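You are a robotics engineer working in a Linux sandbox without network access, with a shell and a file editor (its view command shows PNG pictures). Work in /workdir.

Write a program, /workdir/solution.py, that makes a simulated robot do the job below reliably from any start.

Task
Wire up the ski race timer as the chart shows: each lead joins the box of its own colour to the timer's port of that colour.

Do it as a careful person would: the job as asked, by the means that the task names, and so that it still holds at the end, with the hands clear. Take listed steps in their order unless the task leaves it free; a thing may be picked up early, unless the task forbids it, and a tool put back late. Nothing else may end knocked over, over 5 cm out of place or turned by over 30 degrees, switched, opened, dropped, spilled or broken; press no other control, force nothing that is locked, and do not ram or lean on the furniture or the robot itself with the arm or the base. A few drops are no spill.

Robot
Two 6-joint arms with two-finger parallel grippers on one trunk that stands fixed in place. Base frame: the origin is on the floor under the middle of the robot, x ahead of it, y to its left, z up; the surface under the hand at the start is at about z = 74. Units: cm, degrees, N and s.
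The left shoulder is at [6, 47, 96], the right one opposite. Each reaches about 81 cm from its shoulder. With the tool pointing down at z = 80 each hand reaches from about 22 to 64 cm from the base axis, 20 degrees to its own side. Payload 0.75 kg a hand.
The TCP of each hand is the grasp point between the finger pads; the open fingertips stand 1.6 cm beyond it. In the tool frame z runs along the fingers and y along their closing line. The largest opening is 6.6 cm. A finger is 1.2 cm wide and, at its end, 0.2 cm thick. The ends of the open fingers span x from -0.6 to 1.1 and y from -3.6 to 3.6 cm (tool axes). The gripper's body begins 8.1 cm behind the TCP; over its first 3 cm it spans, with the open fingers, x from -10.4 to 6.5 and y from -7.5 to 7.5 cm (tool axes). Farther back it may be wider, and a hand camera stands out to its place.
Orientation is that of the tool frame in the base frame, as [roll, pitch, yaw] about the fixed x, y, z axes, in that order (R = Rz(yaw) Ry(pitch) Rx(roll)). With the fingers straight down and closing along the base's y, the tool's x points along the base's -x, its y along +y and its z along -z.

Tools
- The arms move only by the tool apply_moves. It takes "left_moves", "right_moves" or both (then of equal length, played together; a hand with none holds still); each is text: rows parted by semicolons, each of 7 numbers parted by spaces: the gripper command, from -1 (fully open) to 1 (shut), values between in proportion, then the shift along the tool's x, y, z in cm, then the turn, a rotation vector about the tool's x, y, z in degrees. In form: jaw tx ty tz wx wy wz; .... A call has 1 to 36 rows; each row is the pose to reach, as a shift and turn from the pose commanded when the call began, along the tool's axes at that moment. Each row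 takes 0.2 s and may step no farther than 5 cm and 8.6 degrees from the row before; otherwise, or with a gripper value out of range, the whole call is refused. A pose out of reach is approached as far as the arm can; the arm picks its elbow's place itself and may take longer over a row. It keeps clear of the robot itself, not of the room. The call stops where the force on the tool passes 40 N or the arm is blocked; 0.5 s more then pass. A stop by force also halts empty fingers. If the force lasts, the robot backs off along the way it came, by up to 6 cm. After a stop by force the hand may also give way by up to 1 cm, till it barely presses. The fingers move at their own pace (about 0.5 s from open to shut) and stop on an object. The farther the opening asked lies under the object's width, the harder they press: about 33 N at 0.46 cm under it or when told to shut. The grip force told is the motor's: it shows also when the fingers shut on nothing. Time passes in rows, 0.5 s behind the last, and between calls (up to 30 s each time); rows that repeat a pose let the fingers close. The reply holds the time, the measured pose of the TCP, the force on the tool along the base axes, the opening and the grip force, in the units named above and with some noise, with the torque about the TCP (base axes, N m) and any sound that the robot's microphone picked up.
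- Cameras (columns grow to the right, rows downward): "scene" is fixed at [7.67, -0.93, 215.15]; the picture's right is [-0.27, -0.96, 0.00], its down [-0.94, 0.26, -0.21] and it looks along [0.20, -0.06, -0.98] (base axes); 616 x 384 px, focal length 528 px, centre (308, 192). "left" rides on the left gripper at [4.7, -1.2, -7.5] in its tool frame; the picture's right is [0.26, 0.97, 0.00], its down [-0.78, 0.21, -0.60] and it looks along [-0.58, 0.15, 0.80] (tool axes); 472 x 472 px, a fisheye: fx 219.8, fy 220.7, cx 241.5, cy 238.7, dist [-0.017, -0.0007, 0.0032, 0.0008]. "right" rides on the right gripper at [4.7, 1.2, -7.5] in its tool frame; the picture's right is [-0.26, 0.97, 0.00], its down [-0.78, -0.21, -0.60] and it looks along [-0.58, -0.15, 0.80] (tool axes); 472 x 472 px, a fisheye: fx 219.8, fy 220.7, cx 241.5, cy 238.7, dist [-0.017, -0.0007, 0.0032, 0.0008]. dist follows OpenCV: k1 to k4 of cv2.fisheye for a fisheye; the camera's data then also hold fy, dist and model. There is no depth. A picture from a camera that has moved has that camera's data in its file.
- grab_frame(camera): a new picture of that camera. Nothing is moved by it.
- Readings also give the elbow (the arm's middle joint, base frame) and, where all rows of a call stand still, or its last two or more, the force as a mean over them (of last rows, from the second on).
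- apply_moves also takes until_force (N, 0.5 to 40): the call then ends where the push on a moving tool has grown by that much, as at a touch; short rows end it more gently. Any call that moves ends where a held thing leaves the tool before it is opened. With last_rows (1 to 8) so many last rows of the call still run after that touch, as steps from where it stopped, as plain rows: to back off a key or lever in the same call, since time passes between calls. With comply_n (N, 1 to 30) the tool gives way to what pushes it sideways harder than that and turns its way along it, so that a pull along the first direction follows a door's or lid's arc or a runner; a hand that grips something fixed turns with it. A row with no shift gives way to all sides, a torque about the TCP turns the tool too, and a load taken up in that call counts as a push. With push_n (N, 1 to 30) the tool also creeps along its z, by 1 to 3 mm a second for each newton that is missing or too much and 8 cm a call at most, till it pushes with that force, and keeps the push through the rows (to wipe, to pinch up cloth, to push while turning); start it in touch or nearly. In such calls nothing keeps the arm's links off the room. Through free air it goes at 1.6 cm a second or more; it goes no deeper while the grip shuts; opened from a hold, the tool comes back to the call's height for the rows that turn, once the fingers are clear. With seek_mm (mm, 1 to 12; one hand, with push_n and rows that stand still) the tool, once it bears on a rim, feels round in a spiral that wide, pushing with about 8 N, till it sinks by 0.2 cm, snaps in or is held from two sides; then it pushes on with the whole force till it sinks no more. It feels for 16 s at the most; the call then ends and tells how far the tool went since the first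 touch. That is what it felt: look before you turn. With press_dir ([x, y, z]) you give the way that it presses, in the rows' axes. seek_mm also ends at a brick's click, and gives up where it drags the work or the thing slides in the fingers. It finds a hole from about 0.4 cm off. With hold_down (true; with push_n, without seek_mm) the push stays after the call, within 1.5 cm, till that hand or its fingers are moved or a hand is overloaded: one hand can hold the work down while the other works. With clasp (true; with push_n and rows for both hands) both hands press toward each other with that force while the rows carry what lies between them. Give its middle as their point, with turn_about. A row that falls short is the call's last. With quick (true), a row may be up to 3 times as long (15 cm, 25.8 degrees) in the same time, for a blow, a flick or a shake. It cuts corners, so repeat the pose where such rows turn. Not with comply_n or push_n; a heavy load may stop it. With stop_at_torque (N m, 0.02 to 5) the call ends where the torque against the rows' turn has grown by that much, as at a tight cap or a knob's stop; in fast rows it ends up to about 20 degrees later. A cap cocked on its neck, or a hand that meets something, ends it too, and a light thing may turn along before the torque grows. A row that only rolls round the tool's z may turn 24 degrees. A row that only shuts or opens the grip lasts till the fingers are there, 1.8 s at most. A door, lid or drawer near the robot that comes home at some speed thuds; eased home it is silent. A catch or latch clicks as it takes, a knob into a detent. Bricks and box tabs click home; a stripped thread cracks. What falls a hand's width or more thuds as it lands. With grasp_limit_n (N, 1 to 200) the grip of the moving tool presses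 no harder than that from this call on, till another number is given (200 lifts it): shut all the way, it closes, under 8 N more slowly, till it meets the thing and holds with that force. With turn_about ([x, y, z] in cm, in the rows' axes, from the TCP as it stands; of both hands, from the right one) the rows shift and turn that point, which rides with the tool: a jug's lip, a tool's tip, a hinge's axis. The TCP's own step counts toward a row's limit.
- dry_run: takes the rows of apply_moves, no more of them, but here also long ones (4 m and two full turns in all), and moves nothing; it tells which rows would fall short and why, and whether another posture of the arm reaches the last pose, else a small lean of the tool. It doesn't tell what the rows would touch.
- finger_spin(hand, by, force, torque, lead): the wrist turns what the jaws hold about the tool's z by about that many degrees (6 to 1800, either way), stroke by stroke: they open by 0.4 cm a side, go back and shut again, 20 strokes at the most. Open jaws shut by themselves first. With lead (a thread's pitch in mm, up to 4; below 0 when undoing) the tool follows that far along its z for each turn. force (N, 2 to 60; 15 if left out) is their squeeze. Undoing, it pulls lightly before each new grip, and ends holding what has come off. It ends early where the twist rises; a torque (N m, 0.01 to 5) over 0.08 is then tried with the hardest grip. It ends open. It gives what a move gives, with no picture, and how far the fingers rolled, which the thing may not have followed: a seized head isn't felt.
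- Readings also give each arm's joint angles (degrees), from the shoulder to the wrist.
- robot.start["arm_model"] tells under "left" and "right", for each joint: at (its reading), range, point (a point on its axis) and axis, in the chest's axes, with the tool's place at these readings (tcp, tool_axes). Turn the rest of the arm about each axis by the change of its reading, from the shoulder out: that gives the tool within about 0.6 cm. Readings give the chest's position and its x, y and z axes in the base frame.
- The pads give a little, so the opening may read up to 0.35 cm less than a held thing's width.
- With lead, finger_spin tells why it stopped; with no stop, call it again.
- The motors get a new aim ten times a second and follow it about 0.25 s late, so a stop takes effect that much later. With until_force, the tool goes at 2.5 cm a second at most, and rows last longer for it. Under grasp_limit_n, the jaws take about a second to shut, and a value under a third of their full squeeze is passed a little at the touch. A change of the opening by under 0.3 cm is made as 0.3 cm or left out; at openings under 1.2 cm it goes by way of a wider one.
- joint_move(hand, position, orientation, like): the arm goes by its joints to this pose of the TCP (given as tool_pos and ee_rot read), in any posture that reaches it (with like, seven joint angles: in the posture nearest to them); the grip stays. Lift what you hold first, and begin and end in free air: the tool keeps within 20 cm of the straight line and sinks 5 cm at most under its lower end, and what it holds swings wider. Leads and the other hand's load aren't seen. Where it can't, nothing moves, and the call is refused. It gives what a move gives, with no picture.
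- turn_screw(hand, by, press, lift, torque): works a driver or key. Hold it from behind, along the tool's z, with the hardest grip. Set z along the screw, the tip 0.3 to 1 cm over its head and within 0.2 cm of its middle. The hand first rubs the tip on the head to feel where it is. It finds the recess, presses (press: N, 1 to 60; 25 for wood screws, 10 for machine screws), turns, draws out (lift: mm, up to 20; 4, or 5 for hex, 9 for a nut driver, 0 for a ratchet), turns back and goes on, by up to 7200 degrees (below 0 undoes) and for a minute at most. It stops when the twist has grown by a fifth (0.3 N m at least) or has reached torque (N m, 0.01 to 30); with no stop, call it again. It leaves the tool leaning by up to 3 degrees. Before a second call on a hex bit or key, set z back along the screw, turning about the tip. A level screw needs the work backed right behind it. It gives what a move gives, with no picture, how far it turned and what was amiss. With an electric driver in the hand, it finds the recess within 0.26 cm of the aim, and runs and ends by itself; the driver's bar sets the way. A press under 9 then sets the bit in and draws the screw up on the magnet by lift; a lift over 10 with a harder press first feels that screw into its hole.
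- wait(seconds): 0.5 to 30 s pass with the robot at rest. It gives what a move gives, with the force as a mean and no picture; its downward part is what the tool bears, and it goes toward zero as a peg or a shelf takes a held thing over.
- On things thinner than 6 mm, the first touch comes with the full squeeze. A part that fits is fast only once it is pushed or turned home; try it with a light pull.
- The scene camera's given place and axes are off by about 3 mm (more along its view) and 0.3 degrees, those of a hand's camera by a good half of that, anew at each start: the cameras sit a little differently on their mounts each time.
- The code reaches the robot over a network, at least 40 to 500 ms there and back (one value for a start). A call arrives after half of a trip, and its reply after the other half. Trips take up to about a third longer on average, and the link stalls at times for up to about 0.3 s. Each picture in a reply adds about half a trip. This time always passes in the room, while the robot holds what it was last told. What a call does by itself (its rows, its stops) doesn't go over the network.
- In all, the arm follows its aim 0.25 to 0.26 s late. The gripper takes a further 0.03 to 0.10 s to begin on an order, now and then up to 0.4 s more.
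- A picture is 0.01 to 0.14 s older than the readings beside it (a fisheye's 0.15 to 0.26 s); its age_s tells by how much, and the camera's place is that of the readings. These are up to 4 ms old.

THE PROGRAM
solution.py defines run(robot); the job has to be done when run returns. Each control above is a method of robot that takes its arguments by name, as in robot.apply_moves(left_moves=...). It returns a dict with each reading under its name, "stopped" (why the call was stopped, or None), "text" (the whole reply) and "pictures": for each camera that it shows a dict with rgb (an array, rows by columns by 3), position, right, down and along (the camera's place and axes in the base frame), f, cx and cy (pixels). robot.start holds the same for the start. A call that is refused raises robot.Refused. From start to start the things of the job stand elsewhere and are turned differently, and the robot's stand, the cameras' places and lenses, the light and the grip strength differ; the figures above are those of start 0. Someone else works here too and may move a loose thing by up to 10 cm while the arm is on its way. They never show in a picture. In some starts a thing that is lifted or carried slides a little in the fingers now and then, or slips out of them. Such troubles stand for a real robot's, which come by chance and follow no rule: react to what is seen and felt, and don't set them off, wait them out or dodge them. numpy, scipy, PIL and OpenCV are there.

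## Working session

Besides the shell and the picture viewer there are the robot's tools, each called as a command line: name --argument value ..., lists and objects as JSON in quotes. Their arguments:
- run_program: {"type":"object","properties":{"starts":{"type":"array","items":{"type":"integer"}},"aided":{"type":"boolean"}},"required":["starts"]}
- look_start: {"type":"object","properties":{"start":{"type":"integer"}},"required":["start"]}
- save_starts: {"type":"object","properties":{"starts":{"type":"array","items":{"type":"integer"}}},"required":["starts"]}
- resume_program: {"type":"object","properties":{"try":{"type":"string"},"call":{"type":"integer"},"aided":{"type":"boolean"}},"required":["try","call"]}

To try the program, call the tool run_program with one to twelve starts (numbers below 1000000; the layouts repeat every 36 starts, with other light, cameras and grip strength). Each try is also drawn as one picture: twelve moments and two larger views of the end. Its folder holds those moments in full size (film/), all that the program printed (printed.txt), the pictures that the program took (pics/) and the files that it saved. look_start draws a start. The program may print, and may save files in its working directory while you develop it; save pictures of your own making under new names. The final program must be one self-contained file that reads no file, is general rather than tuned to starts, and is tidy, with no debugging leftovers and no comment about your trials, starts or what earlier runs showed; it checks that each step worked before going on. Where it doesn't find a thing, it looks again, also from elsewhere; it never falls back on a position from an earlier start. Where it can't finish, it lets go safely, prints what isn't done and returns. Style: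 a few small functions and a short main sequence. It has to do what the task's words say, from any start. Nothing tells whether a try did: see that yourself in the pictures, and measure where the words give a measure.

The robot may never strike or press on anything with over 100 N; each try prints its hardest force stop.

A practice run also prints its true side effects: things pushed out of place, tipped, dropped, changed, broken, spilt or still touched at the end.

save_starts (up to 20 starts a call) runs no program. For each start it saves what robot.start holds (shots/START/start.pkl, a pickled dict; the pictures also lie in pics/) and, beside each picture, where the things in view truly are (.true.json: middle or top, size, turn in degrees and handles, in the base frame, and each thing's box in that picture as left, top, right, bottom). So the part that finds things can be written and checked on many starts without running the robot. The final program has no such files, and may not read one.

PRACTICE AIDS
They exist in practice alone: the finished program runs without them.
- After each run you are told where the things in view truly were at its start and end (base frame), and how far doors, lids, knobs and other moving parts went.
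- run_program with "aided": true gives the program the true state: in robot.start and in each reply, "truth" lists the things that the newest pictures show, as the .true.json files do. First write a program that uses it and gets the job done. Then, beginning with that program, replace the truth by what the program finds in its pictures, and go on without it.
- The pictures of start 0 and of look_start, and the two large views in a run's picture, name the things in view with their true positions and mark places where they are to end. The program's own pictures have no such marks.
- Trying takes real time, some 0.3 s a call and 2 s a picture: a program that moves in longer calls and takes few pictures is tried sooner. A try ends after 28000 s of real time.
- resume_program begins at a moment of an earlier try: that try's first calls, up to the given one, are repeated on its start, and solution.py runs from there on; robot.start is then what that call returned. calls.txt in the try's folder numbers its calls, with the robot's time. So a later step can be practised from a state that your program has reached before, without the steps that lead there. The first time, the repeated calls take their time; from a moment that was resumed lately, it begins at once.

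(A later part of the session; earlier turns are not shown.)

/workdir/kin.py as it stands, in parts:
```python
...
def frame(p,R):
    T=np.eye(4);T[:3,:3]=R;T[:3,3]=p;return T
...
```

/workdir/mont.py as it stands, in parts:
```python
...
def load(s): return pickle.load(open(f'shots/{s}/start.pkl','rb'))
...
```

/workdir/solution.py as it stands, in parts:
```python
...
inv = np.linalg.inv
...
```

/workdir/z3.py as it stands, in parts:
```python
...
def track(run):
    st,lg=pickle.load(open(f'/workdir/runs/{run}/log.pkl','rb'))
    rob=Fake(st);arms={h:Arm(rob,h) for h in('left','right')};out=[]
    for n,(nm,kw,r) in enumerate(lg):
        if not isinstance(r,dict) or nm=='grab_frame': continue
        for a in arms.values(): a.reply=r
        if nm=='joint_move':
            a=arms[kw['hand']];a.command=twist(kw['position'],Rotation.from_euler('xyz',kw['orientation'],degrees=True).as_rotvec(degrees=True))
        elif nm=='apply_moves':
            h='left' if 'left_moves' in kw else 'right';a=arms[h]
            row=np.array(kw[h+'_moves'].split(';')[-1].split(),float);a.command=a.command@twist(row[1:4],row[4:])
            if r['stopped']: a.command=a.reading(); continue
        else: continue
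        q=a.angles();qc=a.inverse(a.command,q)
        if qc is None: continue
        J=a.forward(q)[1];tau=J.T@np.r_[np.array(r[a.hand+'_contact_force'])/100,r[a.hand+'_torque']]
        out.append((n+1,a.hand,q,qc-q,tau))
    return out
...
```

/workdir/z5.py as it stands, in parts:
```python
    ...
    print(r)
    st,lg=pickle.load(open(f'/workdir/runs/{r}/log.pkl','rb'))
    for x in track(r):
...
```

View /workdir/v/a.png

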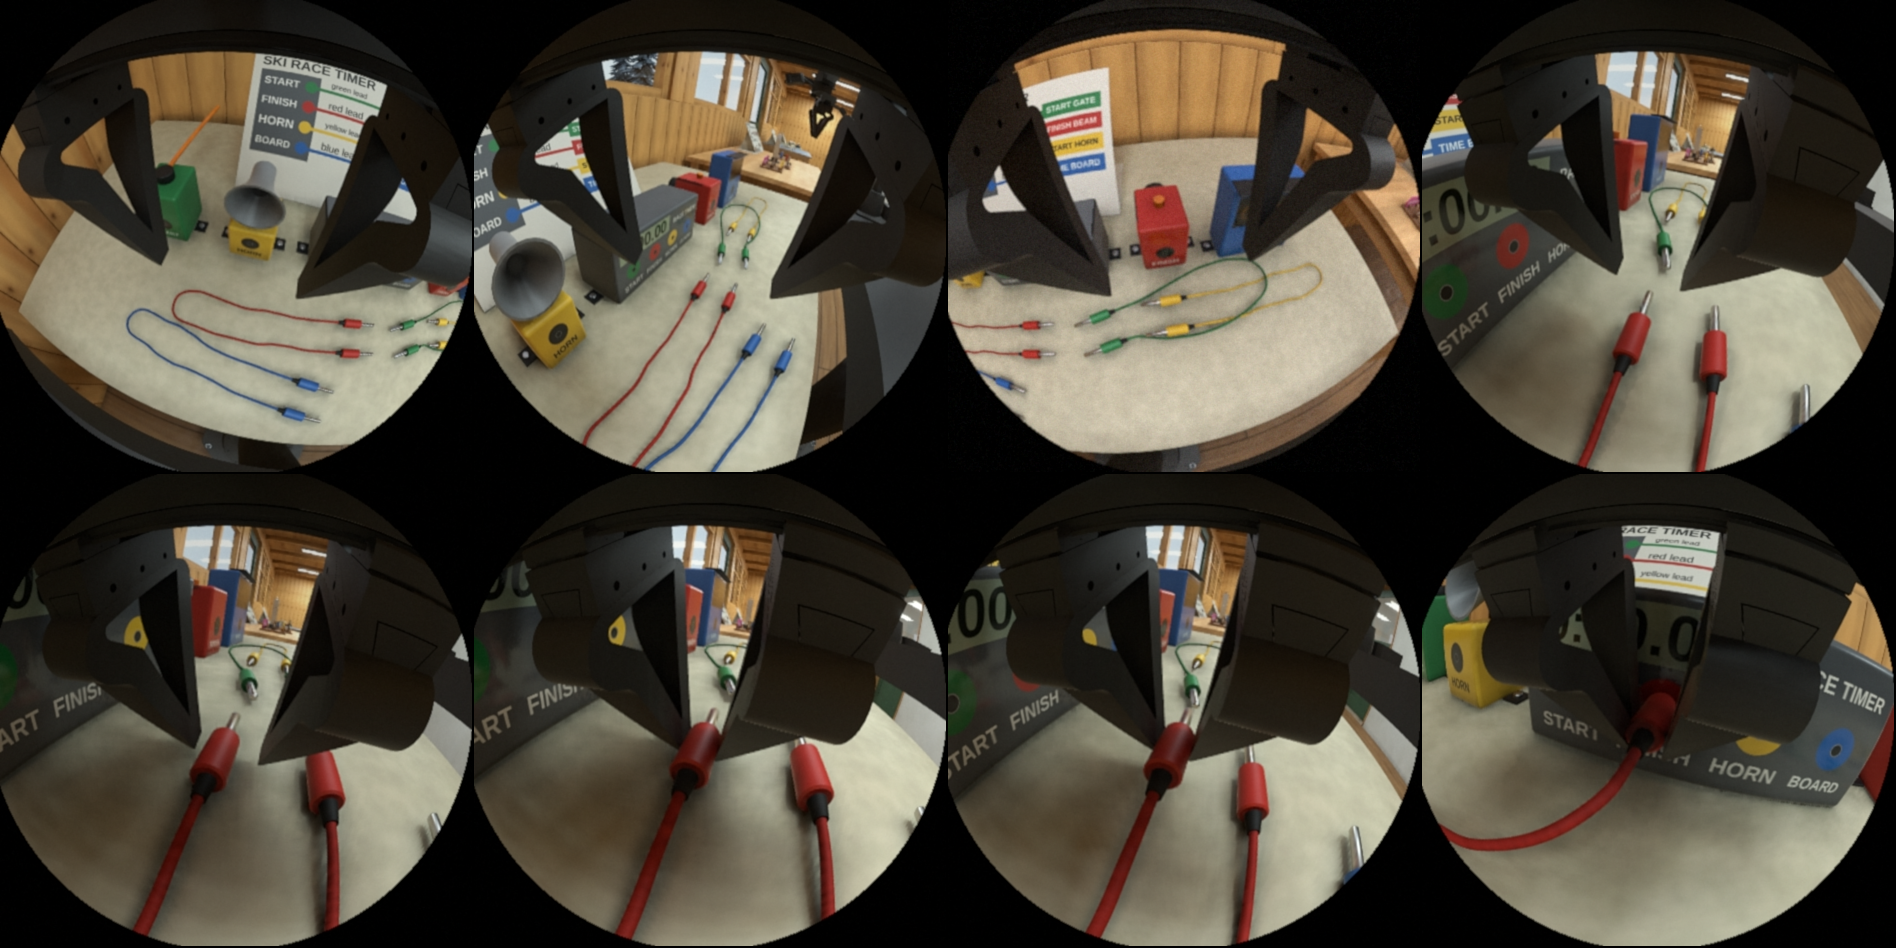

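```bash
cd /workdir && cat layout.py face.py mont.py | head -120; python3 - <<'E'
import pickle,numpy as np,json
st=pickle.load(open('shots/2/start.pkl','rb'))
print(st['arm_model']['left'])
print(open('shots/2/pics/000_scene.true.json').read()[:900])
E
ls shots/2 shots/2/pics
```

```text
import json, numpy as np, cv2, pickle
from mont import load
col={'green':(0,160,0),'red':(0,0,220),'yellow':(0,190,220),'blue':(220,80,0)}
ims=[]
names=set()
for s in range(36):
    th={}
    for c in ('scene','left','right'):
        for t in json.load(open(f'shots/{s}/pics/000_{c}.true.json'))['things']:
            th[(t['name'],tuple(t['centre']))]=t
            names.add(t['name'])
    d=load(s)
    im=np.full((200,400,3),255,np.uint8)
    P=lambda p:(int(200-p[1]*3.6),int(200-(p[0]-10)*3.6))
    for t in th.values():
        k=t['name'].split()[0]
        if k not in col or not ('plug' in t['name'] or 'lead' in t['name']): print('   ',t); continue
        if 'corners' in t:
            cv2.polylines(im,[np.array([P(p) for p in t['corners']])],True,col[k],1)
        else:
            a=np.radians(t['yaw']);u=np.array([-np.sin(a),np.cos(a),0])*3.5
            c=np.array(t['centre'])
            cv2.line(im,P(c-u),P(c+u),col[k],3)
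    cv2.putText(im,str(s),(5,20),0,.6,(0,0,0),1)
    cv2.rectangle(im,(0,0),(399,199),(0,0,0),1)
    cv2.line(im,P((20,-55)),P((20,55)),(128,128,128),1)
    cv2.line(im,P((50,-55)),P((50,55)),(128,128,128),1)
    ims.append(im)
    pl=[t for t in th.values() if 'plug' in t['name']]
    print(s,len(pl),'z',sorted(set(t['centre'][2] for t in pl)),'tilt',sorted(set(t['tilt'] for t in pl)),'x',min(t['centre'][0] for t in pl),max(t['centre'][0] for t in pl),'y',min(t['centre'][1] for t in pl),max(t['centre'][1] for t in pl),'topz',max(t.get('top_z',0) for t in th.values()),'cam',d['pictures']['scene']['position'],d['pictures']['scene']['f'],d['pictures']['scene']['rgb'].shape, d['chest position'], d['pictures']['left']['f'],d['pictures']['left']['rgb'].shape,d['pictures']['left'].get('model'))
print(names)
cv2.imwrite('v/lay.png',np.vstack([np.hstack(ims[i:i+4]) for i in range(0,36,4)]))
from ortho import *
V=loadrun(sys.argv[1]);M=masks(V)
x0,yaw=float(sys.argv[2]),np.radians(float(sys.argv[3]))
n=np.array([np.cos(yaw),np.sin(yaw),0]);l=np.array([-n[1],n[0],0])
ims=[]
for a,b in ((45,10),(15,-20),(-12,-47)):
    z,y=np.meshgrid(np.arange(92,73,-.025),np.arange(a,b,-.025),indexing='ij')
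    P=np.array([x0,0,0])+y[...,None]*l+z[...,None]*np.array([0,0,1])
    cen=P[400,700]
    Vs=sorted(V,key=lambda v:np.linalg.norm(v[0][:3,3]-cen))[:16]
    im=mosaic(Vs,P,M,5,-n)
    for zz in range(74,92): cv2.line(im,(0,int((92-zz)*40)),(12,int((92-zz)*40)),(255,255,0),1);cv2.putText(im,str(zz),(14,int((92-zz)*40)+4),0,.4,(255,255,0))
    for yy in range(b,a): cv2.line(im,(int((a-yy)*40),748),(int((a-yy)*40),760),(255,255,0),1);cv2.putText(im,str(yy),(int((a-yy)*40)-10,745),0,.4,(255,255,0))
    ims.append(im[100:])
cv2.imwrite('v/a.png',np.vstack(ims)[...,::-1])
import pickle, numpy as np, cv2, sys
def load(s): return pickle.load(open(f'shots/{s}/start.pkl','rb'))
if __name__=='__main__':
    for k in range(0,36,6):
        ims=[]
        for s in range(k,k+6):
            im=load(s)['pictures']['scene']['rgb'].copy()
            im=cv2.resize(im,None,fx=1.4,fy=1.4,interpolation=cv2.INTER_CUBIC)
            cv2.putText(im,str(s),(5,25),0,1,(255,255,0),2)
            ims.append(im)
        m=np.vstack([np.hstack(ims[i:i+2]) for i in (0,2,4)])
        cv2.imwrite(f'v/m{k}.png',m[...,::-1])
{'at': [50.16, 8.15, 0.01, 69.98, -0.03, 102.52, 50.0], 'range': [[-175.0, 175.0], [-104.0, 70.0], [0.0, 0.0], [2.0, 178.0], [-175.0, 175.0], [-105.0, 126.0], [-175.0, 175.0]], 'point': [[6.0, 47.0, -4.81], [6.0, 47.0, 0.0], [6.0, 47.0, 0.0], [12.5, 39.21, 28.85], [25.04, 24.18, 32.96], [31.31, 16.66, 35.02], [31.24, 16.76, 24.55]], 'axis': [[0.0, 0.0, -1.0], [0.7679, 0.6406, 0.0], [0.0, 0.0, 0.0], [0.7679, 0.6406, 0.0], [-0.6269, 0.7515, -0.2056], [0.7678, 0.6407, 0.0005], [0.0069, -0.0091, 0.9999]], 'slides': [False, False, False, False, False, False, False], 'tcp': [31.18, 16.84, 15.05], 'tool_axes': [[-1.0, 0.0018, 0.0061], [0.0019, 1.0, 0.0091], [-0.0061, 0.0091, -0.9999]]}
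{"time_s": 0.0, "things": [{"name": "green lead", "centre": [42.6, -25.6, 74.4], "corners": [[37.9, -13.4, 74.7], [41.9, -36.4, 74.7], [47.8, -34.8, 74.2], [42.5, -12.0, 74.7]], "top_z": 74.7, "box": [416, 282, 532, 345]}, {"name": "green jack plug", "centre": [37.0, -10.2, 74.7], "size": [1.5, 1.5, 7.0], "yaw": 16.0, "tilt": 90, "foot_top_z": [73.9, 75.6], "box": [378, 284, 416, 299]}, {"name": "green jack plug", "centre": [41.6, -8.8, 74.7], "size": [1.5, 1.5, 7.0], "yaw": 17.0, "tilt": 90, "foot_top_z": [74.0, 75.5], "box": [388, 271, 425, 285]}, {"name": "red lead", "centre": [38.2, 18.3, 74.3], "corners": [[36.5, 30.2, 74.2], [36.1, 4.7, 74.7], [40.9, 4.9, 74.7], [39.9, 30.0, 74.2]], "top_z": 74.7, "box": [249, 215, 346, 261]}, {"name": "red jack plug", "centre": [36.2, 1.4, 74.7], "size": [1.5, 1.5, 7.0], "yaw": -178.0, "tilt": 90, "foot_top_z": [74.0, 75.5], "box": [329, 259, 359,
shots/2:
pics
start.pkl

shots/2/pics:
000_left.json
000_left.png
000_left.true.json
000_right.json
000_right.png
000_right.true.json
000_scene.json
000_scene.png
000_scene.true.json
```

```bash
cd /workdir && mkdir -p old && cp -r src old/src1 && cat > src/10_base.py <<'E'
"""Wire up the ski race timer: each lead joins the box of its colour to the timer's port of that colour.

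Lengths are in cm, angles in degrees, poses are 4 x 4 matrices in the base frame. A plug's pose has its
origin in the middle of the coloured body and its x axis along the pin; a socket's x axis points into it.
"""
import functools
import itertools

import cv2
import numpy as np
from numpy.linalg import inv, norm, solve
from scipy.ndimage import map_coordinates
from scipy.optimize import minimize
from scipy.spatial.transform import Rotation

COLOURS = ("green", "blue", "red", "yellow")
TABLE = 74.0                                     # the table's height, until it is measured
SOCKET_HEIGHT, DISC = 4.5, 1.45                  # a socket over the table, the radius of the disc round it
RADIUS, HALF, BOOT, PIN = 0.725, 1.5, 1.045, 3.0  # a plug: its body's radius and half length, boot and pin
OPEN, AJAR = 6.6, 2.5                            # openings of the fingers
LEAN = 30                                        # of the fingers, out of the vertical toward a held plug's pin
JOINTS = [0, 1, 3, 4, 5, 6]                      # the joints that move, among the seven that are read
STIFFNESS = np.array([2.4, 4.5, 4.5, 1.4, 3, 1])  # of these joints, N m for a degree


class Trouble(Exception):
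    """A step did not work."""


# ---------------------------------------------------------------- geometry

def twist(shift, turn=(0, 0, 0)):
    matrix = np.eye(4)
    matrix[:3, :3] = cv2.Rodrigues(np.radians(np.asarray(turn, float)))[0]
    matrix[:3, 3] = shift
    return matrix


def pose(position=(0, 0, 0), yaw=0.0, pitch=0.0, roll=0.0):
    """A pose whose x axis is turned left by yaw and up by pitch, and rolled about itself."""
    return twist(position, (0, 0, yaw)) @ twist(0, (0, -pitch, 0)) @ twist(0, (roll, 0, 0))


def tool_pose(position=(0, 0, 0), yaw=0.0, lean=0.0, roll=0.0):
    """The tool with its camera facing yaw and its fingers leaning that way out of the vertical."""
    return pose(position, yaw, roll=roll) @ pose(pitch=lean) @ np.diag([-1.0, 1, -1, 1])


def turn_of(matrix):
    return Rotation.from_matrix(matrix[:3, :3]).as_rotvec(degrees=True)


def yaw_of(matrix):
    return np.degrees(np.arctan2(matrix[1, 0], matrix[0, 0]))


def apply(matrix, points):
    return np.asarray(points) @ matrix[:3, :3].T + matrix[:3, 3]


def grid(*ranges):
    return np.squeeze(np.stack(np.meshgrid(*ranges, indexing="ij"), -1))


def between(start, end):
    """Poses from start to end, without the start, no farther apart than a row may step."""
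    shift, turn = end[:3, 3] - start[:3, 3], turn_of(inv(start) @ end)
    count = int(max(norm(shift) / 4.5, norm(turn) / 8)) + 1
    return [twist(shift * k / count) @ start @ twist(0, turn * k / count) for k in range(1, count + 1)]


def climb(score, steps):
    """The values near zero that give the highest score, searched with these first steps."""
    simplex = np.r_[np.zeros((1, len(steps))), np.eye(len(steps))]
    options = {"initial_simplex": simplex, "xatol": 0.02, "fatol": 1.0}
    return minimize(lambda x: -score(x * steps), simplex[0], method="Nelder-Mead", options=options).x * steps

E
cat > src/20_view.py <<'E'

# ---------------------------------------------------------------- pictures

class View:
    """A hand camera's picture, with the posture it was taken in."""

    def __init__(self, arm, picture):
        self.arm, self.rgb, self.angles = arm, picture["rgb"], arm.angles()
        self.read = twist(picture["position"], turn_of(np.c_[picture["right"], picture["down"], picture["along"]]))
        self.centre = np.array([picture["cx"], picture["cy"]])
        self.focal = np.array([picture["f"], picture["fy"]])
        self.lens = [*picture["dist"][::-1], 1]
        self.pose = self.corrected(arm.error)

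    def corrected(self, error):
        """The camera's pose, given the errors of the joints' readings and of the camera's mount."""
        change = self.arm.forward(self.angles + error[:6])[0] @ inv(self.arm.forward(self.angles)[0])
        return change @ self.read @ twist(error[6:9], error[9:])

    def pixels(self, points):
        local = apply(inv(self.pose), points)
        radius = np.hypot(local[..., 0], local[..., 1]) + 1e-9
        angle = np.arctan2(radius, local[..., 2])
        return self.centre + self.focal * local[..., :2] * (angle * np.polyval(self.lens, angle ** 2) / radius)[..., None]

    def rays(self, pixels):
        """Directions in the camera's own axes."""
        flat = (pixels - self.centre) / self.focal
        angle = radius = norm(flat, axis=-1) + 1e-9
        for _ in range(6):
            angle = radius / np.polyval(self.lens, angle ** 2)
        return np.concatenate([flat * (np.sin(angle) / radius)[..., None], np.cos(angle)[..., None]], -1)

    def sample(self, image, points):
        """What an image of this view holds at a grid of points in the room."""
        return cv2.remap(image, self.pixels(points).astype(np.float32), None, cv2.INTER_LINEAR)

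    @functools.cached_property
    def soft(self):
        return cv2.GaussianBlur(self.rgb.astype(np.float32), (0, 0), 0.7)

    @functools.cached_property
    def tints(self):
        """How strongly each pixel shows each of the colours, and, in a last layer, how dark it is."""
        r, g, b = np.moveaxis(self.soft / self.arm.white, 2, 0)
        top = np.maximum(np.maximum(r, g), b)
        excess = np.dstack([g - np.maximum(r, b), b - np.maximum(r, g), r - np.maximum(1.3 * g, b), np.minimum(r, g) - b])
        return np.dstack([excess / (top[..., None] + 0.15), 1 - 2 * top]).clip(0, 1).astype(np.float32)

    def across(self, image, curves, reach):
        """By how much an image changes from the right to the left of curves in the room."""
        pixels = self.pixels(curves)
        along = np.gradient(pixels, axis=-2)
        normal = reach * along[..., ::-1] * (1, -1) / norm(along, axis=-1, keepdims=True)
        where = np.moveaxis(np.array([pixels + normal, pixels - normal])[..., ::-1], -1, 0)
        left, right = np.stack([map_coordinates(layer, where, order=1) for layer in np.moveaxis(image, 2, 0)], -1)
        return left - right

    def sharpness(self, curves, reach):
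        """How well curves in the room lie on edges of the picture."""
        return np.sqrt(norm(self.across(self.soft, curves, reach), axis=-1) + 3).mean()


def mosaic(views, points, normal):
    """The tints of a plane, given as a grid of points, put together from the views that see it best."""
    total, weights = 0, 1e-12
    for view in views:
        ray = view.pose[:3, 3] - points
        weight = view.sample(view.arm.unhidden, points) * np.maximum(ray @ normal, 0) / norm(ray, axis=-1) ** 4
        total, weights = total + view.sample(view.tints, points) * weight[..., None], weights + weight
    return (total / weights[..., None]).astype(np.float32)

E
cat > src/30_arm.py <<'E'

# ---------------------------------------------------------------- the arms

class Arm:
    """One arm. It is given true poses and works out the commands that take it there."""

    def __init__(self, robot, hand):
        model, chest = robot.start["arm_model"][hand], np.array(robot.start["chest position"])
        self.robot, self.hand, self.reply = robot, hand, robot.start
        self.side = 1 if hand == "left" else -1
        self.zero, self.limits = np.array(model["at"])[JOINTS], np.array(model["range"])[JOINTS]
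        self.points, self.axes = np.array(model["point"])[JOINTS] + chest, np.array(model["axis"])[JOINTS]
        self.axes /= norm(self.axes, axis=1, keepdims=True)
        self.rest = twist(model["tcp"] + chest, turn_of(np.array(model["tool_axes"]).T))
        self.error = np.zeros(12)                # of the six joints' readings, then of the camera's mount
        self.trail = np.zeros((2, 6))            # how far each joint trails its aim, turning back and forward
        self.command = self.unhidden = self.white = None
        self.opening = OPEN

    def forward(self, angles):
        """The tool's pose at these joint angles, and its Jacobian."""
        matrix, axes, points = np.eye(4), [], []
        for axis, point, angle in zip(self.axes, self.points, angles - self.zero):
            axes.append(matrix[:3, :3] @ axis)
            points.append(apply(matrix, point))
            matrix = matrix @ twist(point, axis * angle) @ twist(-point)
        matrix = matrix @ self.rest
        return matrix, np.r_[np.cross(axes, matrix[:3, 3] - points).T, np.transpose(axes)]

    def inverse(self, target, angles):
        """The joint angles for a pose, searched from the given ones; None if it is out of reach."""
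        for _ in range(30):
            matrix, jacobian = self.forward(angles)
            miss = np.r_[target[:3, 3] - matrix[:3, 3], np.radians(turn_of(target @ inv(matrix)))]
            step = np.degrees(solve(jacobian, miss))
            angles = angles + step / max(1, abs(step).max() / 40)
            if abs(step).max() < 0.02:
                return angles
        return None

    def posture(self, target):
        """The joint readings for a true pose, with elbow and wrist well bent; None if there are none."""
        wrist = apply(target @ inv(self.rest), self.points[4]) - self.points[1]
        if norm(wrist) > 58.5:
            return None
        heading = -np.degrees(np.arctan2(wrist[1], wrist[0]))
        angles = self.inverse(target, np.array([heading, 15, 100, 0, 55, heading + yaw_of(-target)]))
        if angles is None:
            return None
        if angles[4] < 0:
            angles += (0, 0, 0, 180, -2 * angles[4], 180)
        angles = (angles + 180) % 360 - 180 - self.error[:6]
        free = (angles > self.limits[:, 0] + 6).all() and (angles < self.limits[:, 1] - 6).all()
        return angles if free and angles[4] > 14 and abs(angles[3]) < 140 else None

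    def reading(self):
        turn = Rotation.from_euler("xyz", self.reply[self.hand + "_ee_rot"], degrees=True)
        return twist(self.reply[self.hand + "_tool_pos"], turn.as_rotvec(degrees=True))

    def angles(self):
        coarse = np.array(self.reply[self.hand + "_joint angles"])[JOINTS]
        fine = self.inverse(self.reading(), coarse)
        return coarse if fine is None or abs(fine - coarse).max() > 2 else fine

    def pose(self):
        return self.forward(self.angles() + self.error[:6])[0]

    def width(self):
        return self.reply[self.hand + "_width"]

    def look(self):
        return View(self, self.robot.grab_frame(camera=self.hand)["pictures"][self.hand])

    def play(self, aims):
        """Send joint aims as rows, and tell whether they all ran."""
        commands = [self.command]
        for aim in aims:
            commands += between(commands[-1], self.forward(aim)[0])
        for first in range(1, len(commands), 36):
            steps = [inv(self.command) @ command for command in commands[first:first + 36]]
            rows = [(1 - 2 * self.opening / OPEN, *step[:3, 3], *turn_of(step)) for step in steps]
            text = ";".join(" ".join(f"{value:.4f}" for value in row) for row in rows)
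            self.reply = self.robot.apply_moves(**{self.hand + "_moves": text})
            self.command = self.command @ steps[-1]
            if self.reply["stopped"]:
                self.command = self.reading()
                return False
        return True

    def jump(self, target):
        """Go to a pose in free air, whatever was commanded before."""
        angles = self.posture(target)
        self.command = self.forward(angles)[0]
        turn = Rotation.from_matrix(self.command[:3, :3]).as_euler("xyz", degrees=True)
        self.reply = self.robot.joint_move(hand=self.hand, position=self.command[:3, 3].tolist(),
                                           orientation=turn.tolist(), like=np.insert(angles, 2, 0).tolist())

    def way(self, start, end, step):
        """Joint angles from one posture to another that take the TCP along a straight line."""
        first, last = self.forward(start)[0][:3, 3], self.forward(end)[0][:3, 3]
        count = int(max(norm(last - first) / step, abs(end - start).max() / (2.2 * step))) + 1
        for part in np.arange(1, count + 1) / count:
            angles = start + part * (end - start)
            for _ in range(4):
                matrix, jacobian = self.forward(angles)
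                angles[:3] += np.degrees(solve(jacobian[:3, :3], first + part * (last - first) - matrix[:3, 3]))
            yield angles

    def lag(self):
        angles = self.angles()
        aim = self.inverse(self.command, angles)
        return np.zeros(6) if aim is None else aim - angles

    def move(self, *targets, step=3.0, learn=True):
        """Go through poses, aiming each joint ahead by as much as it has been seen to trail."""
        path, aims, lag = [self.angles()], [], self.lag()
        for target in targets:
            goal = self.posture(target)
            if goal is None:
                raise Trouble(f"the {self.hand} arm cannot reach a pose")
            start = path[-1]
            for angles in self.way(start, goal, step):
                turn = angles - path[-1]
                lag = np.where(abs(turn) > 0.1, np.where(turn > 0, self.trail[1], self.trail[0]), lag)
                path.append(angles)
                aims.append(angles + lag)
        if not self.play(aims + aims[-1:]):
            raise Trouble(f"the {self.hand} arm was {self.reply['stopped']}")
        if learn:
            moved = (self.angles() - path[max(len(path) - 3, 0)]) * np.sign(turn)
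            for joint in np.nonzero((moved > 0.15) & (abs(turn) > 0.1))[0]:
                side = int(turn[joint] > 0)
                self.trail[side, joint] += 0.7 * (self.lag()[joint].clip(-3.5, 1.5) - self.trail[side, joint])

    def grip(self, opening):
        self.opening = opening
        self.play([self.angles() + self.lag()] * 3)

E
cat > src/40_cal.py <<'E'

# ---------------------------------------------------------------- calibration

SURVEY = (  # x, y, z, yaw, lean and roll of the left hand; the right one mirrors them
    (36, 20, 99, 0, 0, 0), (36, 18, 94, -80, 25, 0), (37, 14, 92, -45, 35, 12), (38, 8, 92, -10, 30, -12),
    (34, 4, 88, 0, 30, 0), (33, 14, 88, 15, 25, 15), (35, 24, 88, -20, 30, -10), (33, 33, 90, 10, 10, 0),
    (36, 38, 94, -35, 25, 10), (34, 30, 100, -15, 15, 0))
PARK = (31, 38, 101, 0, 0, 0)


def station(arm, x, y, z, yaw, lean, roll):
    return tool_pose((x, arm.side * y, z), arm.side * yaw, lean, arm.side * roll)


def survey(arm):
    """Take pictures from many postures; learn from them what the gripper hides and what white looks like."""
    views = []
    for place in SURVEY:
        arm.move(station(arm, *place))
        views.append(arm.look())
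    arm.move(station(arm, *PARK))
    brightness = np.percentile([view.soft.max(2) for view in views], 80, axis=0)
    arm.unhidden = cv2.erode((brightness > 0.5 * np.percentile(brightness, 85)).astype(np.uint8), np.ones((9, 9)))
    table = grid(np.arange(24, 42, 0.5), np.arange(-35, 35, 0.5), TABLE)
    seen = [view.sample(view.rgb, table)[view.sample(arm.unhidden, table) > 0] for view in views]
    arm.white = np.median(np.concatenate(seen), axis=0)
    return views


def matches(views):
    """Rays to the same details of the room in pairs of views: indices i, j and rays a, b."""
    sift, found, pairs = cv2.SIFT_create(1200, contrastThreshold=0.012), [], []
    for view in views:
        points, codes = sift.detectAndCompute(cv2.cvtColor(view.rgb, cv2.COLOR_RGB2GRAY), view.arm.unhidden)
        found.append((view.rays(np.array([p.pt for p in points]) - 0.25), np.sqrt(codes / codes.sum(1, keepdims=True))))
    for i, j in itertools.combinations(range(len(views)), 2):
        likeness = found[i][1] @ found[j][1].T
        best, (second, first) = likeness.argmax(1), np.partition(likeness, -2, 1)[:, -2:].T
        sure = np.nonzero((likeness.argmax(0)[best] == np.arange(len(best))) & (1 - first < 0.55 * (1 - second)))[0]
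        if len(sure) >= 15:
            pairs += [(i, j, found[i][0][k], found[j][0][best[k]]) for k in sure[:150]]
    return [np.array(column) for column in zip(*pairs)]


def calibrate(arms, views):
    """Find the errors of joint readings and camera mounts that make matching rays meet."""
    i, j, a, b = matches(views)

    def misses(errors):
        cameras = np.array([view.corrected(errors.reshape(2, 12)[arms.index(view.arm)]) for view in views])
        ray_a, ray_b = np.einsum("nij,nj->ni", cameras[i, :3, :3], a), np.einsum("nij,nj->ni", cameras[j, :3, :3], b)
        base = cameras[i, :3, 3] - cameras[j, :3, 3]
        normal_a, normal_b = np.cross(base, ray_a), np.cross(base, ray_b)
        return views[0].focal[0] * (normal_a * ray_b).sum(1) / np.sqrt((normal_a ** 2 + normal_b ** 2).sum(1) + 1e-6)

    errors, spread = np.zeros(24), np.tile([1.2, 0.6, 0.6, 2, 2, 2] + [0.2] * 6, 2)
    for tolerance in (15, 15, 10, 6, 4, 2, 1, 1, 0.6, 0.6, 0.6, 0.6):
        miss = misses(errors)
        weight = 1 / np.hypot(1, miss / tolerance) / max(tolerance, 1)
        slope = np.array([(misses(errors + 1e-4 * unit) - miss) / 1e-4 * weight for unit in np.eye(24)])
        errors -= solve(slope @ slope.T + np.diag(spread ** -2.0), slope @ (miss * weight) + errors / spread ** 2)
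    for arm, error in zip(arms, errors.reshape(2, 12)):
        arm.error = error
    for view in views:
        view.pose = view.corrected(view.arm.error)
    return np.mean(abs(miss) < 1)

E
cat > src/50_find.py <<'E'

# ---------------------------------------------------------------- finding sockets and plugs

def rim(socket):
    """The edge of the disc round a socket."""
    angle = np.linspace(0, 2 * np.pi, 36, endpoint=False)
    return apply(socket, DISC * np.c_[0 * angle, np.cos(angle), np.sin(angle)])


def fit_socket(views, socket, depth=True):
    """Shift a socket's pose till its disc lies on the edges in the pictures."""
    for reach in (2, 1):
        def score(shift):
            return sum(view.sharpness(rim(socket @ twist(shift * (depth, 1, 1))), reach) for view in views)
        socket = socket @ twist(climb(score, np.full(3, 0.06 * reach)) * (depth, 1, 1))
    return socket


def find_sockets(views):
    """For each colour the poses of the timer's port (a coloured disc) and of the box's socket (a dark one)."""
    xs, ys, zs = np.arange(38, 62, 0.5), np.arange(-56, 56, 0.25), TABLE + np.arange(1, 8.5, 0.25)
    radius = norm(grid(*[np.arange(-2.25, 2.3, 0.25)] * 2), axis=-1)
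    disc, ring = (radius > 0.4) & (radius < 1.3), (radius > 1.6) & (radius < 2.2)
    kernel = disc / disc.sum() - ring / ring.sum()
    scores = np.array([cv2.filter2D(mosaic(views, grid(x, ys, zs), (-1, 0, 0)), -1, kernel)[:, 8:-8] for x in xs])
    sockets = {}
    for (layer, colour), (kind, sign) in itertools.product(enumerate(COLOURS), (("port", 1), ("box", -1))):
        i, j, k = np.unravel_index(np.argmax(sign * scores[..., layer]), scores.shape[:3])
        socket = pose((xs[i], ys[j], zs[k + 8]))
        clear = [view for view in views if view.sample(view.arm.unhidden, rim(socket)[None]).all()]
        facing = sorted(clear, key=lambda view: -np.ptp(view.pixels(rim(socket)), axis=0).prod())
        sockets[colour, kind] = fit_socket(facing[:8], socket)
    x, y, _ = np.transpose([socket[:3, 3] for socket in sockets.values()])
    return {key: pose(socket[:3, 3], -np.degrees(np.polyfit(y, x, 1)[0])) for key, socket in sockets.items()}


def zone(yaw, back, front, inner, outer):
    """A kernel that averages a map of 0.2 cm cells over strips beside the axis of a plug with this yaw."""
    along, aside, _ = np.moveaxis(apply(pose(yaw=-yaw), grid(*[np.arange(-25, 26) * 0.2] * 2, 0)), 2, 0)
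    inside = (along > back) & (along < front) & (abs(aside) >= inner) & (abs(aside) < outer)
    return inside / inside.sum()


def find_plugs(tints, points, colour):
    """The two likeliest loose plugs of a colour in a map of the table, as scores and poses."""
    tint, dark, scores = tints[..., COLOURS.index(colour)], tints[..., -1], []
    for yaw in range(0, 360, 10):
        body, flanks, pin = zone(yaw, -1.3, 1.3, 0, 0.55), zone(yaw, -1.3, 1.3, 1.1, 1.6), zone(yaw, 2.2, 4.2, 0, 0.5)
        boot, cord = zone(yaw, -2.45, -1.8, 0, 0.3), zone(yaw, -4, -2.8, 0, 0.5)
        shape = cv2.filter2D(tint, -1, body - flanks - pin + (cord - boot) / 2, borderType=cv2.BORDER_CONSTANT)
        scores.append(np.minimum(shape + 0.3 * cv2.filter2D(dark, -1, boot - pin), 2 * cv2.filter2D(tint, -1, body - flanks)))
    best, yaws, plugs = np.max(scores, axis=0), 10 * np.argmax(scores, axis=0), []
    for _ in range(2):
        cell = np.unravel_index(best.argmax(), best.shape)
        plugs.append((best[cell], pose(points[cell], yaws[cell])))
        local = apply(inv(plugs[-1][1]), points)
        best[np.hypot(local[..., 0] / 3.2, local[..., 1] / 1.5) < 1] = 0
    return plugs


def outline(view, plug):
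    """The edges of a plug as a view sees them: four of the body's silhouette, then those within and of the boot."""
    eye, part = apply(inv(plug), view.pose[:3, 3]), np.linspace(-1, 1, 9)
    up, side, near = np.arctan2(eye[2], eye[1]), np.arccos(RADIUS / norm(eye[1:])), np.sign(eye[0])
    edge, far_side = RADIUS - 0.02, np.pi + 1.2 * part
    curves = [((HALF - 0.2) * part, RADIUS, side), (-(HALF - 0.2) * part, RADIUS, -side),
              (-near * (HALF - 0.04), edge, 1.2 * near * part), (near * (HALF - 0.04), edge, far_side[::-int(near)]),
              (near * (HALF - 0.04), edge, 1.2 * part), (-HALF - BOOT, 0.26, part),
              (-HALF - 0.62 + 0.32 * part, 0.33 + 0.05 * part, 1.53), (-HALF - 0.62 + 0.32 * part, 0.33 + 0.05 * part, -1.53)]
    return apply(plug, [np.stack(np.broadcast_arrays(x, r * np.cos(up + a), r * np.sin(up + a)), -1) for x, r, a in curves])


def fit_plug(view, plug, colour, freedom):
    """Move a plug's pose till its outline fits a picture; freedom is the spread of x, y, z, yaw and pitch."""
    tint = view.tints[..., [COLOURS.index(colour)]]

    def curves(change):
        return outline(view, plug @ pose(change[:3], *change[3:]))

    def contrast(change, reach):
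        return 20 * view.across(tint, curves(change)[:4], reach).mean()

    def sharpness(change, reach):
        return view.sharpness(curves(change), reach)

    change = np.zeros(5)
    for score, reach in ((contrast, 10), (contrast, 4), (sharpness, 2), (sharpness, 1)):
        change += climb(lambda step: score(change + step, reach) - 0.02 * norm((change + step) / freedom) ** 2,
                        reach * np.array([0.04, 0.03, 0.03, 0.6, 0.8]))
    return plug @ pose(change[:3], *change[3:]), contrast(change, 3) / 20

E
cat > off.py <<'E'
"""offline helper: load a run's log and rebuild arms and views"""
import pickle,sys,glob,time,os
exec(''.join(open(f).read() for f in sorted(glob.glob('/workdir/src/[1-8]*.py'))),globals())
np.set_printoptions(precision=2, suppress=True, linewidth=200)
def dbg(*a): print(*a)
class Fake:
    def __init__(s,st): s.start=st
def rundir(run): return glob.glob(f'/workdir/runs/{run}*')[0]
def load(run,ncal=20,cal=True):
    d=rundir(run);st,lg=pickle.load(open(d+'/log.pkl','rb'))
    rob=Fake(st);arms=[Arm(rob,'left'),Arm(rob,'right')];views=[]
    for n,(nm,kw,r) in enumerate(lg):
        if not isinstance(r,dict): continue
        if nm=='grab_frame':
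            if kw['camera']=='scene': continue
            a=arms[kw['camera']=='right'];v=View(a,r['pictures'][a.hand]);v.n=n+1;v.reply=a.reply;views.append(v)
        else:
            for a in arms: a.reply=r
    for a in arms:
        vs=iter([v for v in views[:ncal] if v.arm is a]);a.move=lambda *x,**k:None;a.look=lambda:next(vs);survey(a);del a.move,a.look
    if cal:
        f=d+'/err.pkl'
        if os.path.exists(f):
            for a,e in zip(arms,pickle.load(open(f,'rb'))): a.error=e
        else:
            print(calibrate(arms,views[:ncal])); pickle.dump([a.error for a in arms],open(f,'wb'))
        for v in views: v.pose=v.corrected(v.arm.error)
    return arms,views,lg
def tile(ims,cols,out='/workdir/v/a.png',sc=1):
    ims=[cv2.resize(i,None,fx=sc,fy=sc,interpolation=cv2.INTER_CUBIC) if sc!=1 else i for i in ims]
    ims=[np.dstack([i]*3) if i.ndim==2 else i for i in ims]
    H=max(i.shape[0] for i in ims);W=max(i.shape[1] for i in ims)
    ims=[np.pad(i,((0,H-i.shape[0]+2),(0,W-i.shape[1]+2),(0,0))) for i in ims]
    while len(ims)%cols: ims.append(ims[0]*0)
    cv2.imwrite(out,np.clip(np.vstack([np.hstack(ims[i:i+cols]) for i in range(0,len(ims),cols)]),0,255).astype(np.uint8)[...,::-1])
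def draw(v,curves,sc=4,r=60,text=None):
    px=np.concatenate([v.pixels(c).reshape(-1,2) for c in curves]);c=np.clip(np.round((px.min(0)+px.max(0))/2).astype(int),0,470)
    im=cv2.resize(np.pad((255*(v.rgb/255.)**.6).astype(np.uint8),((r,r),(r,r),(0,0)))[c[1]:c[1]+2*r,c[0]:c[0]+2*r],None,fx=sc,fy=sc,interpolation=cv2.INTER_CUBIC)
    for p in px: cv2.circle(im,tuple(np.round((p-c+r+.5)*sc-.5).astype(int).tolist()),1,(0,255,255),-1)
    im=im[::-1,::-1].copy()
    cv2.putText(im,str(text if text is not None else getattr(v,'n','')),(3,14),0,.5,(255,255,255),1)
    return im
def scatter(xy,xr,yr,size=(900,700),col=None,gridstep=None,rad=1):
    im=np.full((size[1],size[0],3),255,np.uint8)
    f=lambda p:(int((p[0]-xr[0])/(xr[1]-xr[0])*size[0]),int((yr[1]-p[1])/(yr[1]-yr[0])*size[1]))
    gx,gy=gridstep or (5,5)
    for x in np.arange(np.ceil(min(xr)/gx)*gx,max(xr),gx): cv2.line(im,f((x,yr[0])),f((x,yr[1])),(220,220,220));cv2.putText(im,f'{x:.3g}',(f((x,0))[0],size[1]-5),0,.4,0)
    for y in np.arange(np.ceil(min(yr)/gy)*gy,max(yr),gy): cv2.line(im,f((xr[0],y)),f((xr[1],y)),(220,220,220));cv2.putText(im,f'{y:.3g}',(2,f((0,y))[1]),0,.4,0)
    for k,p in enumerate(xy):
        if np.isfinite(p).all() and abs(np.array(p)).max()<1e4: cv2.circle(im,f(p),rad,(200,0,0) if col is None else col[k],-1)
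    return im
E
cat > u1.py <<'E'
from off import *
arms,views,lg=load('016')
t=time.time();S=find_sockets(views[:20]);print(time.time()-t)
for k,s in S.items(): print(k,s[:3,3],yaw_of(s))
table=np.mean([s[2,3] for s in S.values()])-4.5
P=grid(np.arange(20,48.4,.2),np.arange(-55,55,.2),table+RADIUS)
M=mosaic([views[0],views[10]],P,(0,0,1));t=time.time()
for c in COLOURS:
    for s,p in find_plugs(M,P,c): print(c,round(s,2),apply(p,[1,0,0]),yaw_of(p).round())
print(time.time()-t)
P=grid(np.arange(35,47,.2),np.arange(-4,8,.2),table+RADIUS)
ims=[]
v=views[20];s,p=find_plugs(mosaic([v],P,(0,0,1)),P,'red')[0];print(s,p[:3,3],yaw_of(p))
t=time.time();p,c=fit_plug(v,p,'red',(.5,.5,.1,10,2));print(p[:3,3],yaw_of(p),np.degrees(p[2,0]),c,time.time()-t);ims.append(draw(v,[outline(v,p)]))
for k in (24,25,26,27,28):
    v=views[k];tool=v.arm.forward(v.angles+v.arm.error[:6])[0]@inv(tool_pose(lean=30))
    for g in (pose((-.45,0,-1.07)),pose((0,0,-.8),0,8)):
        p,c=fit_plug(v,tool@g,'red',(1,.2,.5,2,15));H=inv(tool)@p;print(k,H[:3,3],yaw_of(H).round(1),np.degrees(H[2,0]).round(1),apply(H,[4.5,0,0]),round(c,2))
    ims.append(draw(v,[outline(v,p)]))
tile(ims,3)
E
python3 u1.py
```

```text
3.316183090209961
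('green', 'port') [49.13  8.08 78.86] 0.694171022133043
('green', 'box') [48.7  36.27 78.93] 0.694171022133043
('blue', 'port') [49.27 -7.5  78.92] 0.694171022133043
('blue', 'box') [ 49.62 -36.68  78.87] 0.694171022133043
('red', 'port') [49.15  2.87 78.91] 0.694171022133043
('red', 'box') [ 49.45 -20.69  78.88] 0.694171022133043
('yellow', 'port') [49.2  -2.3  78.91] 0.694171022133043
('yellow', 'box') [48.98 21.78 78.87] 0.694171022133043
green 0.26 [ 37.26 -10.06  75.12] 110.0
green 0.23 [41.86 -8.66 75.12] 110.0
blue 0.44 [26.03  8.02 75.12] -100.0
blue 0.4 [30.83  7.22 75.12] -100.0
red 0.47 [36.4   1.4  75.12] -90.0
red 0.46 [41.2   1.8  75.12] -90.0
yellow 0.5 [ 38.8  -19.4   75.12] 90.0
yellow 0.46 [ 43.4  -19.4   75.12] 90.0
1.8236262798309326
0.73551774 [36.6   2.4  75.12] -90.00000000000001
[36.39  2.51 75.11] -87.00993642909359 0.9565656349104803 0.30313313 0.26496076583862305
24 [-0.45  0.12 -1.12] 0.2 2.7 [ 4.05  0.13 -0.91] 0.26
24 [ 0.45  0.2  -0.95] -0.2 -24.2 [ 4.53  0.19 -2.85] 0.15
25 [-0.59  0.14 -1.03] 0.4 1.4 [ 3.91  0.18 -0.92] 0.26
25 [ 0.43  0.13 -0.89] 9.3 -26.9 [ 4.35  0.78 -3.  ] 0.27
26 [-0.5  -0.09 -1.14] -0.2 2.3 [ 4.   -0.1  -0.95] 0.21
26 [-0.5  -0.09 -1.13] -0.1 2.3 [ 3.99 -0.1  -0.96] 0.21
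27 [-0.52 -0.09 -1.11] -0.2 2.1 [ 3.98 -0.1  -0.95] 0.21
27 [ 0.96 -0.28 -1.1 ] 5.1 7.6 [ 5.41  0.12 -0.5 ] 0.09
28 [-0.77 -0.15 -0.96] 1.0 2.8 [ 3.72 -0.07 -0.73] 0.19
28 [ 0.26 -0.17 -0.63] 0.5 6.6 [ 4.74 -0.13 -0.11] 0.13<string>:418: RuntimeWarning: invalid value encountered in arccos
```

View /workdir/v/a.png

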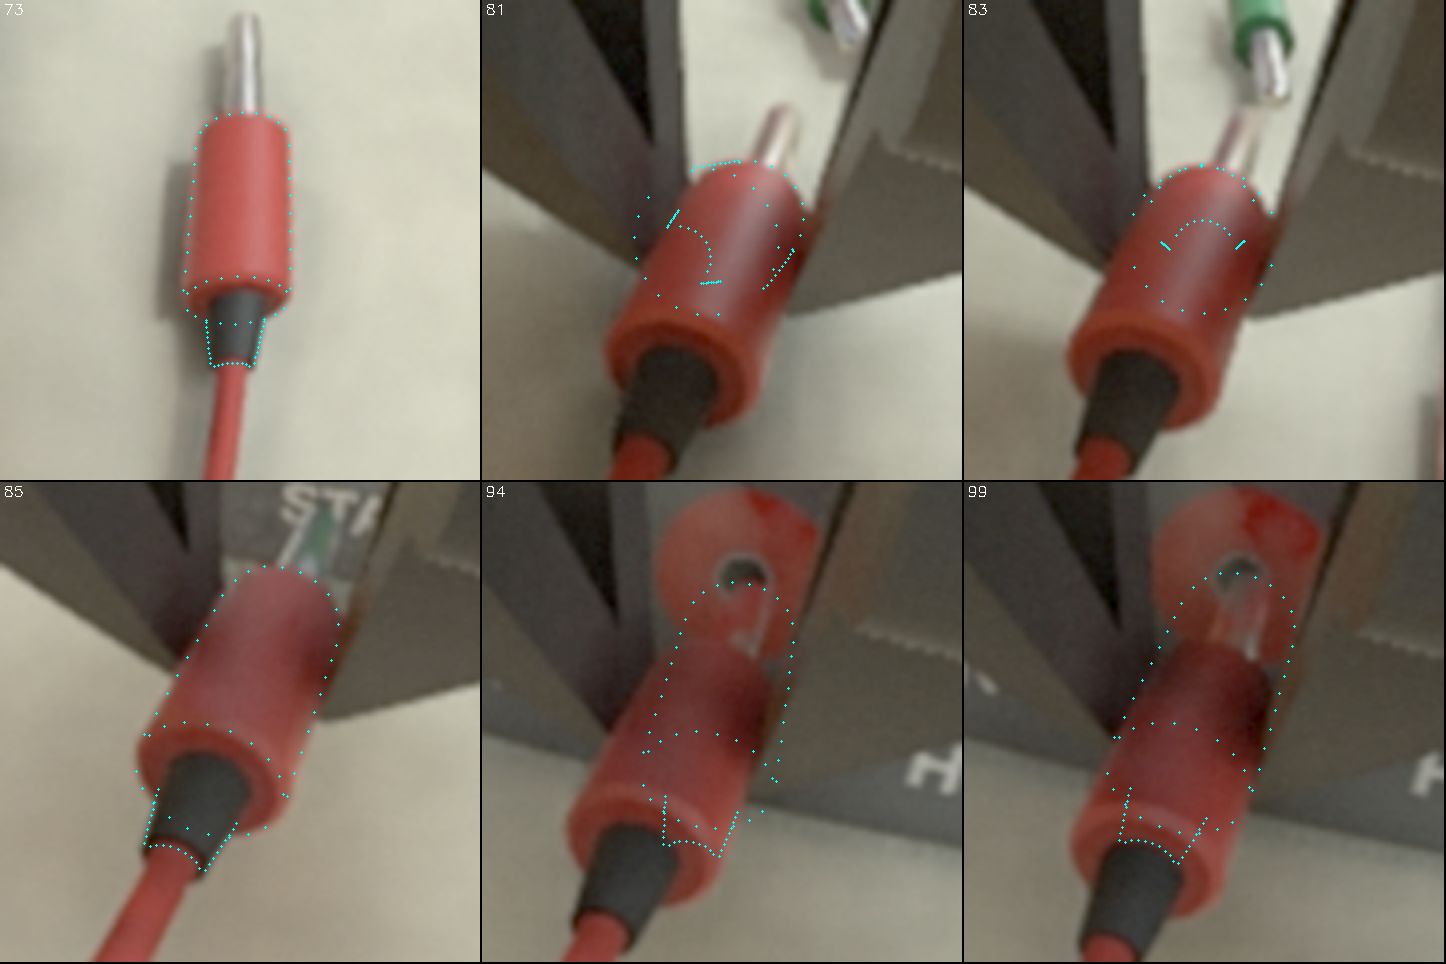

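```bash
cd /workdir && cat > u2.py <<'E'
from off import *
arms,views,lg=load('016')
ims=[]
for k in (20,21,22,23,24):
  for g in (pose((41.25,2.75,75.12),-88),pose((36.39,2.51,75.12),-87)):
    v=views[k]
    p,c=fit_plug(v,g,'red',(1,1,1,20,20));print(k,p[:3,3],yaw_of(p).round(1),np.degrees(p[2,0]).round(1),apply(p,[4.5,0,0]),round(c,2),v.pose[:3,3])
    a=np.linspace(0,6.28,24)
    if k in(21,23,24): ims.append(draw(v,[outline(v,p),apply(p,np.c_[4.5+0*a,.3*np.cos(a),.3*np.sin(a)])],sc=6,r=55))
tile(ims,3)
E
python3 u2.py
```

```text
20 [41.18  2.75 75.15] -87.6 1.5 [41.36 -1.74 75.27] 0.3 [39.37 10.32 85.44]
20 [36.31  2.36 74.92] -86.5 3.6 [36.59 -2.12 75.21] 0.31 [39.37 10.32 85.44]
21 [41.17  2.69 75.08] -88.0 2.5 [41.33 -1.81 75.28] 0.28 [39.39 10.27 82.71]
21 [36.35  2.48 75.08] -86.3 2.3 [36.64 -2.01 75.26] 0.27 [39.39 10.27 82.71]
22 [41.16  2.75 75.17] -87.8 0.7 [41.33 -1.74 75.22] 0.27 [39.43 10.07 80.95]
22 [36.17  2.1  74.91] -86.1 -9.3 [36.48 -2.33 74.18] 0.2 [39.43 10.07 80.95]
23 [41.16  2.9  75.24] -87.4 -0.5 [41.36 -1.6  75.2 ] 0.26 [39.68 10.03 80.48]
23 [36.14  2.42 74.8 ] -90.7 -2.7 [36.08 -2.07 74.59] 0.26 [39.68 10.03 80.48]
24 [41.33  2.6  75.05] -87.9 2.9 [41.5  -1.89 75.28] 0.26 [39.78  9.93 80.47]
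24 [36.61  2.82 75.48] -89.7 -10.5 [36.64 -1.6  74.65] 0.19 [39.78  9.93 80.47]
```

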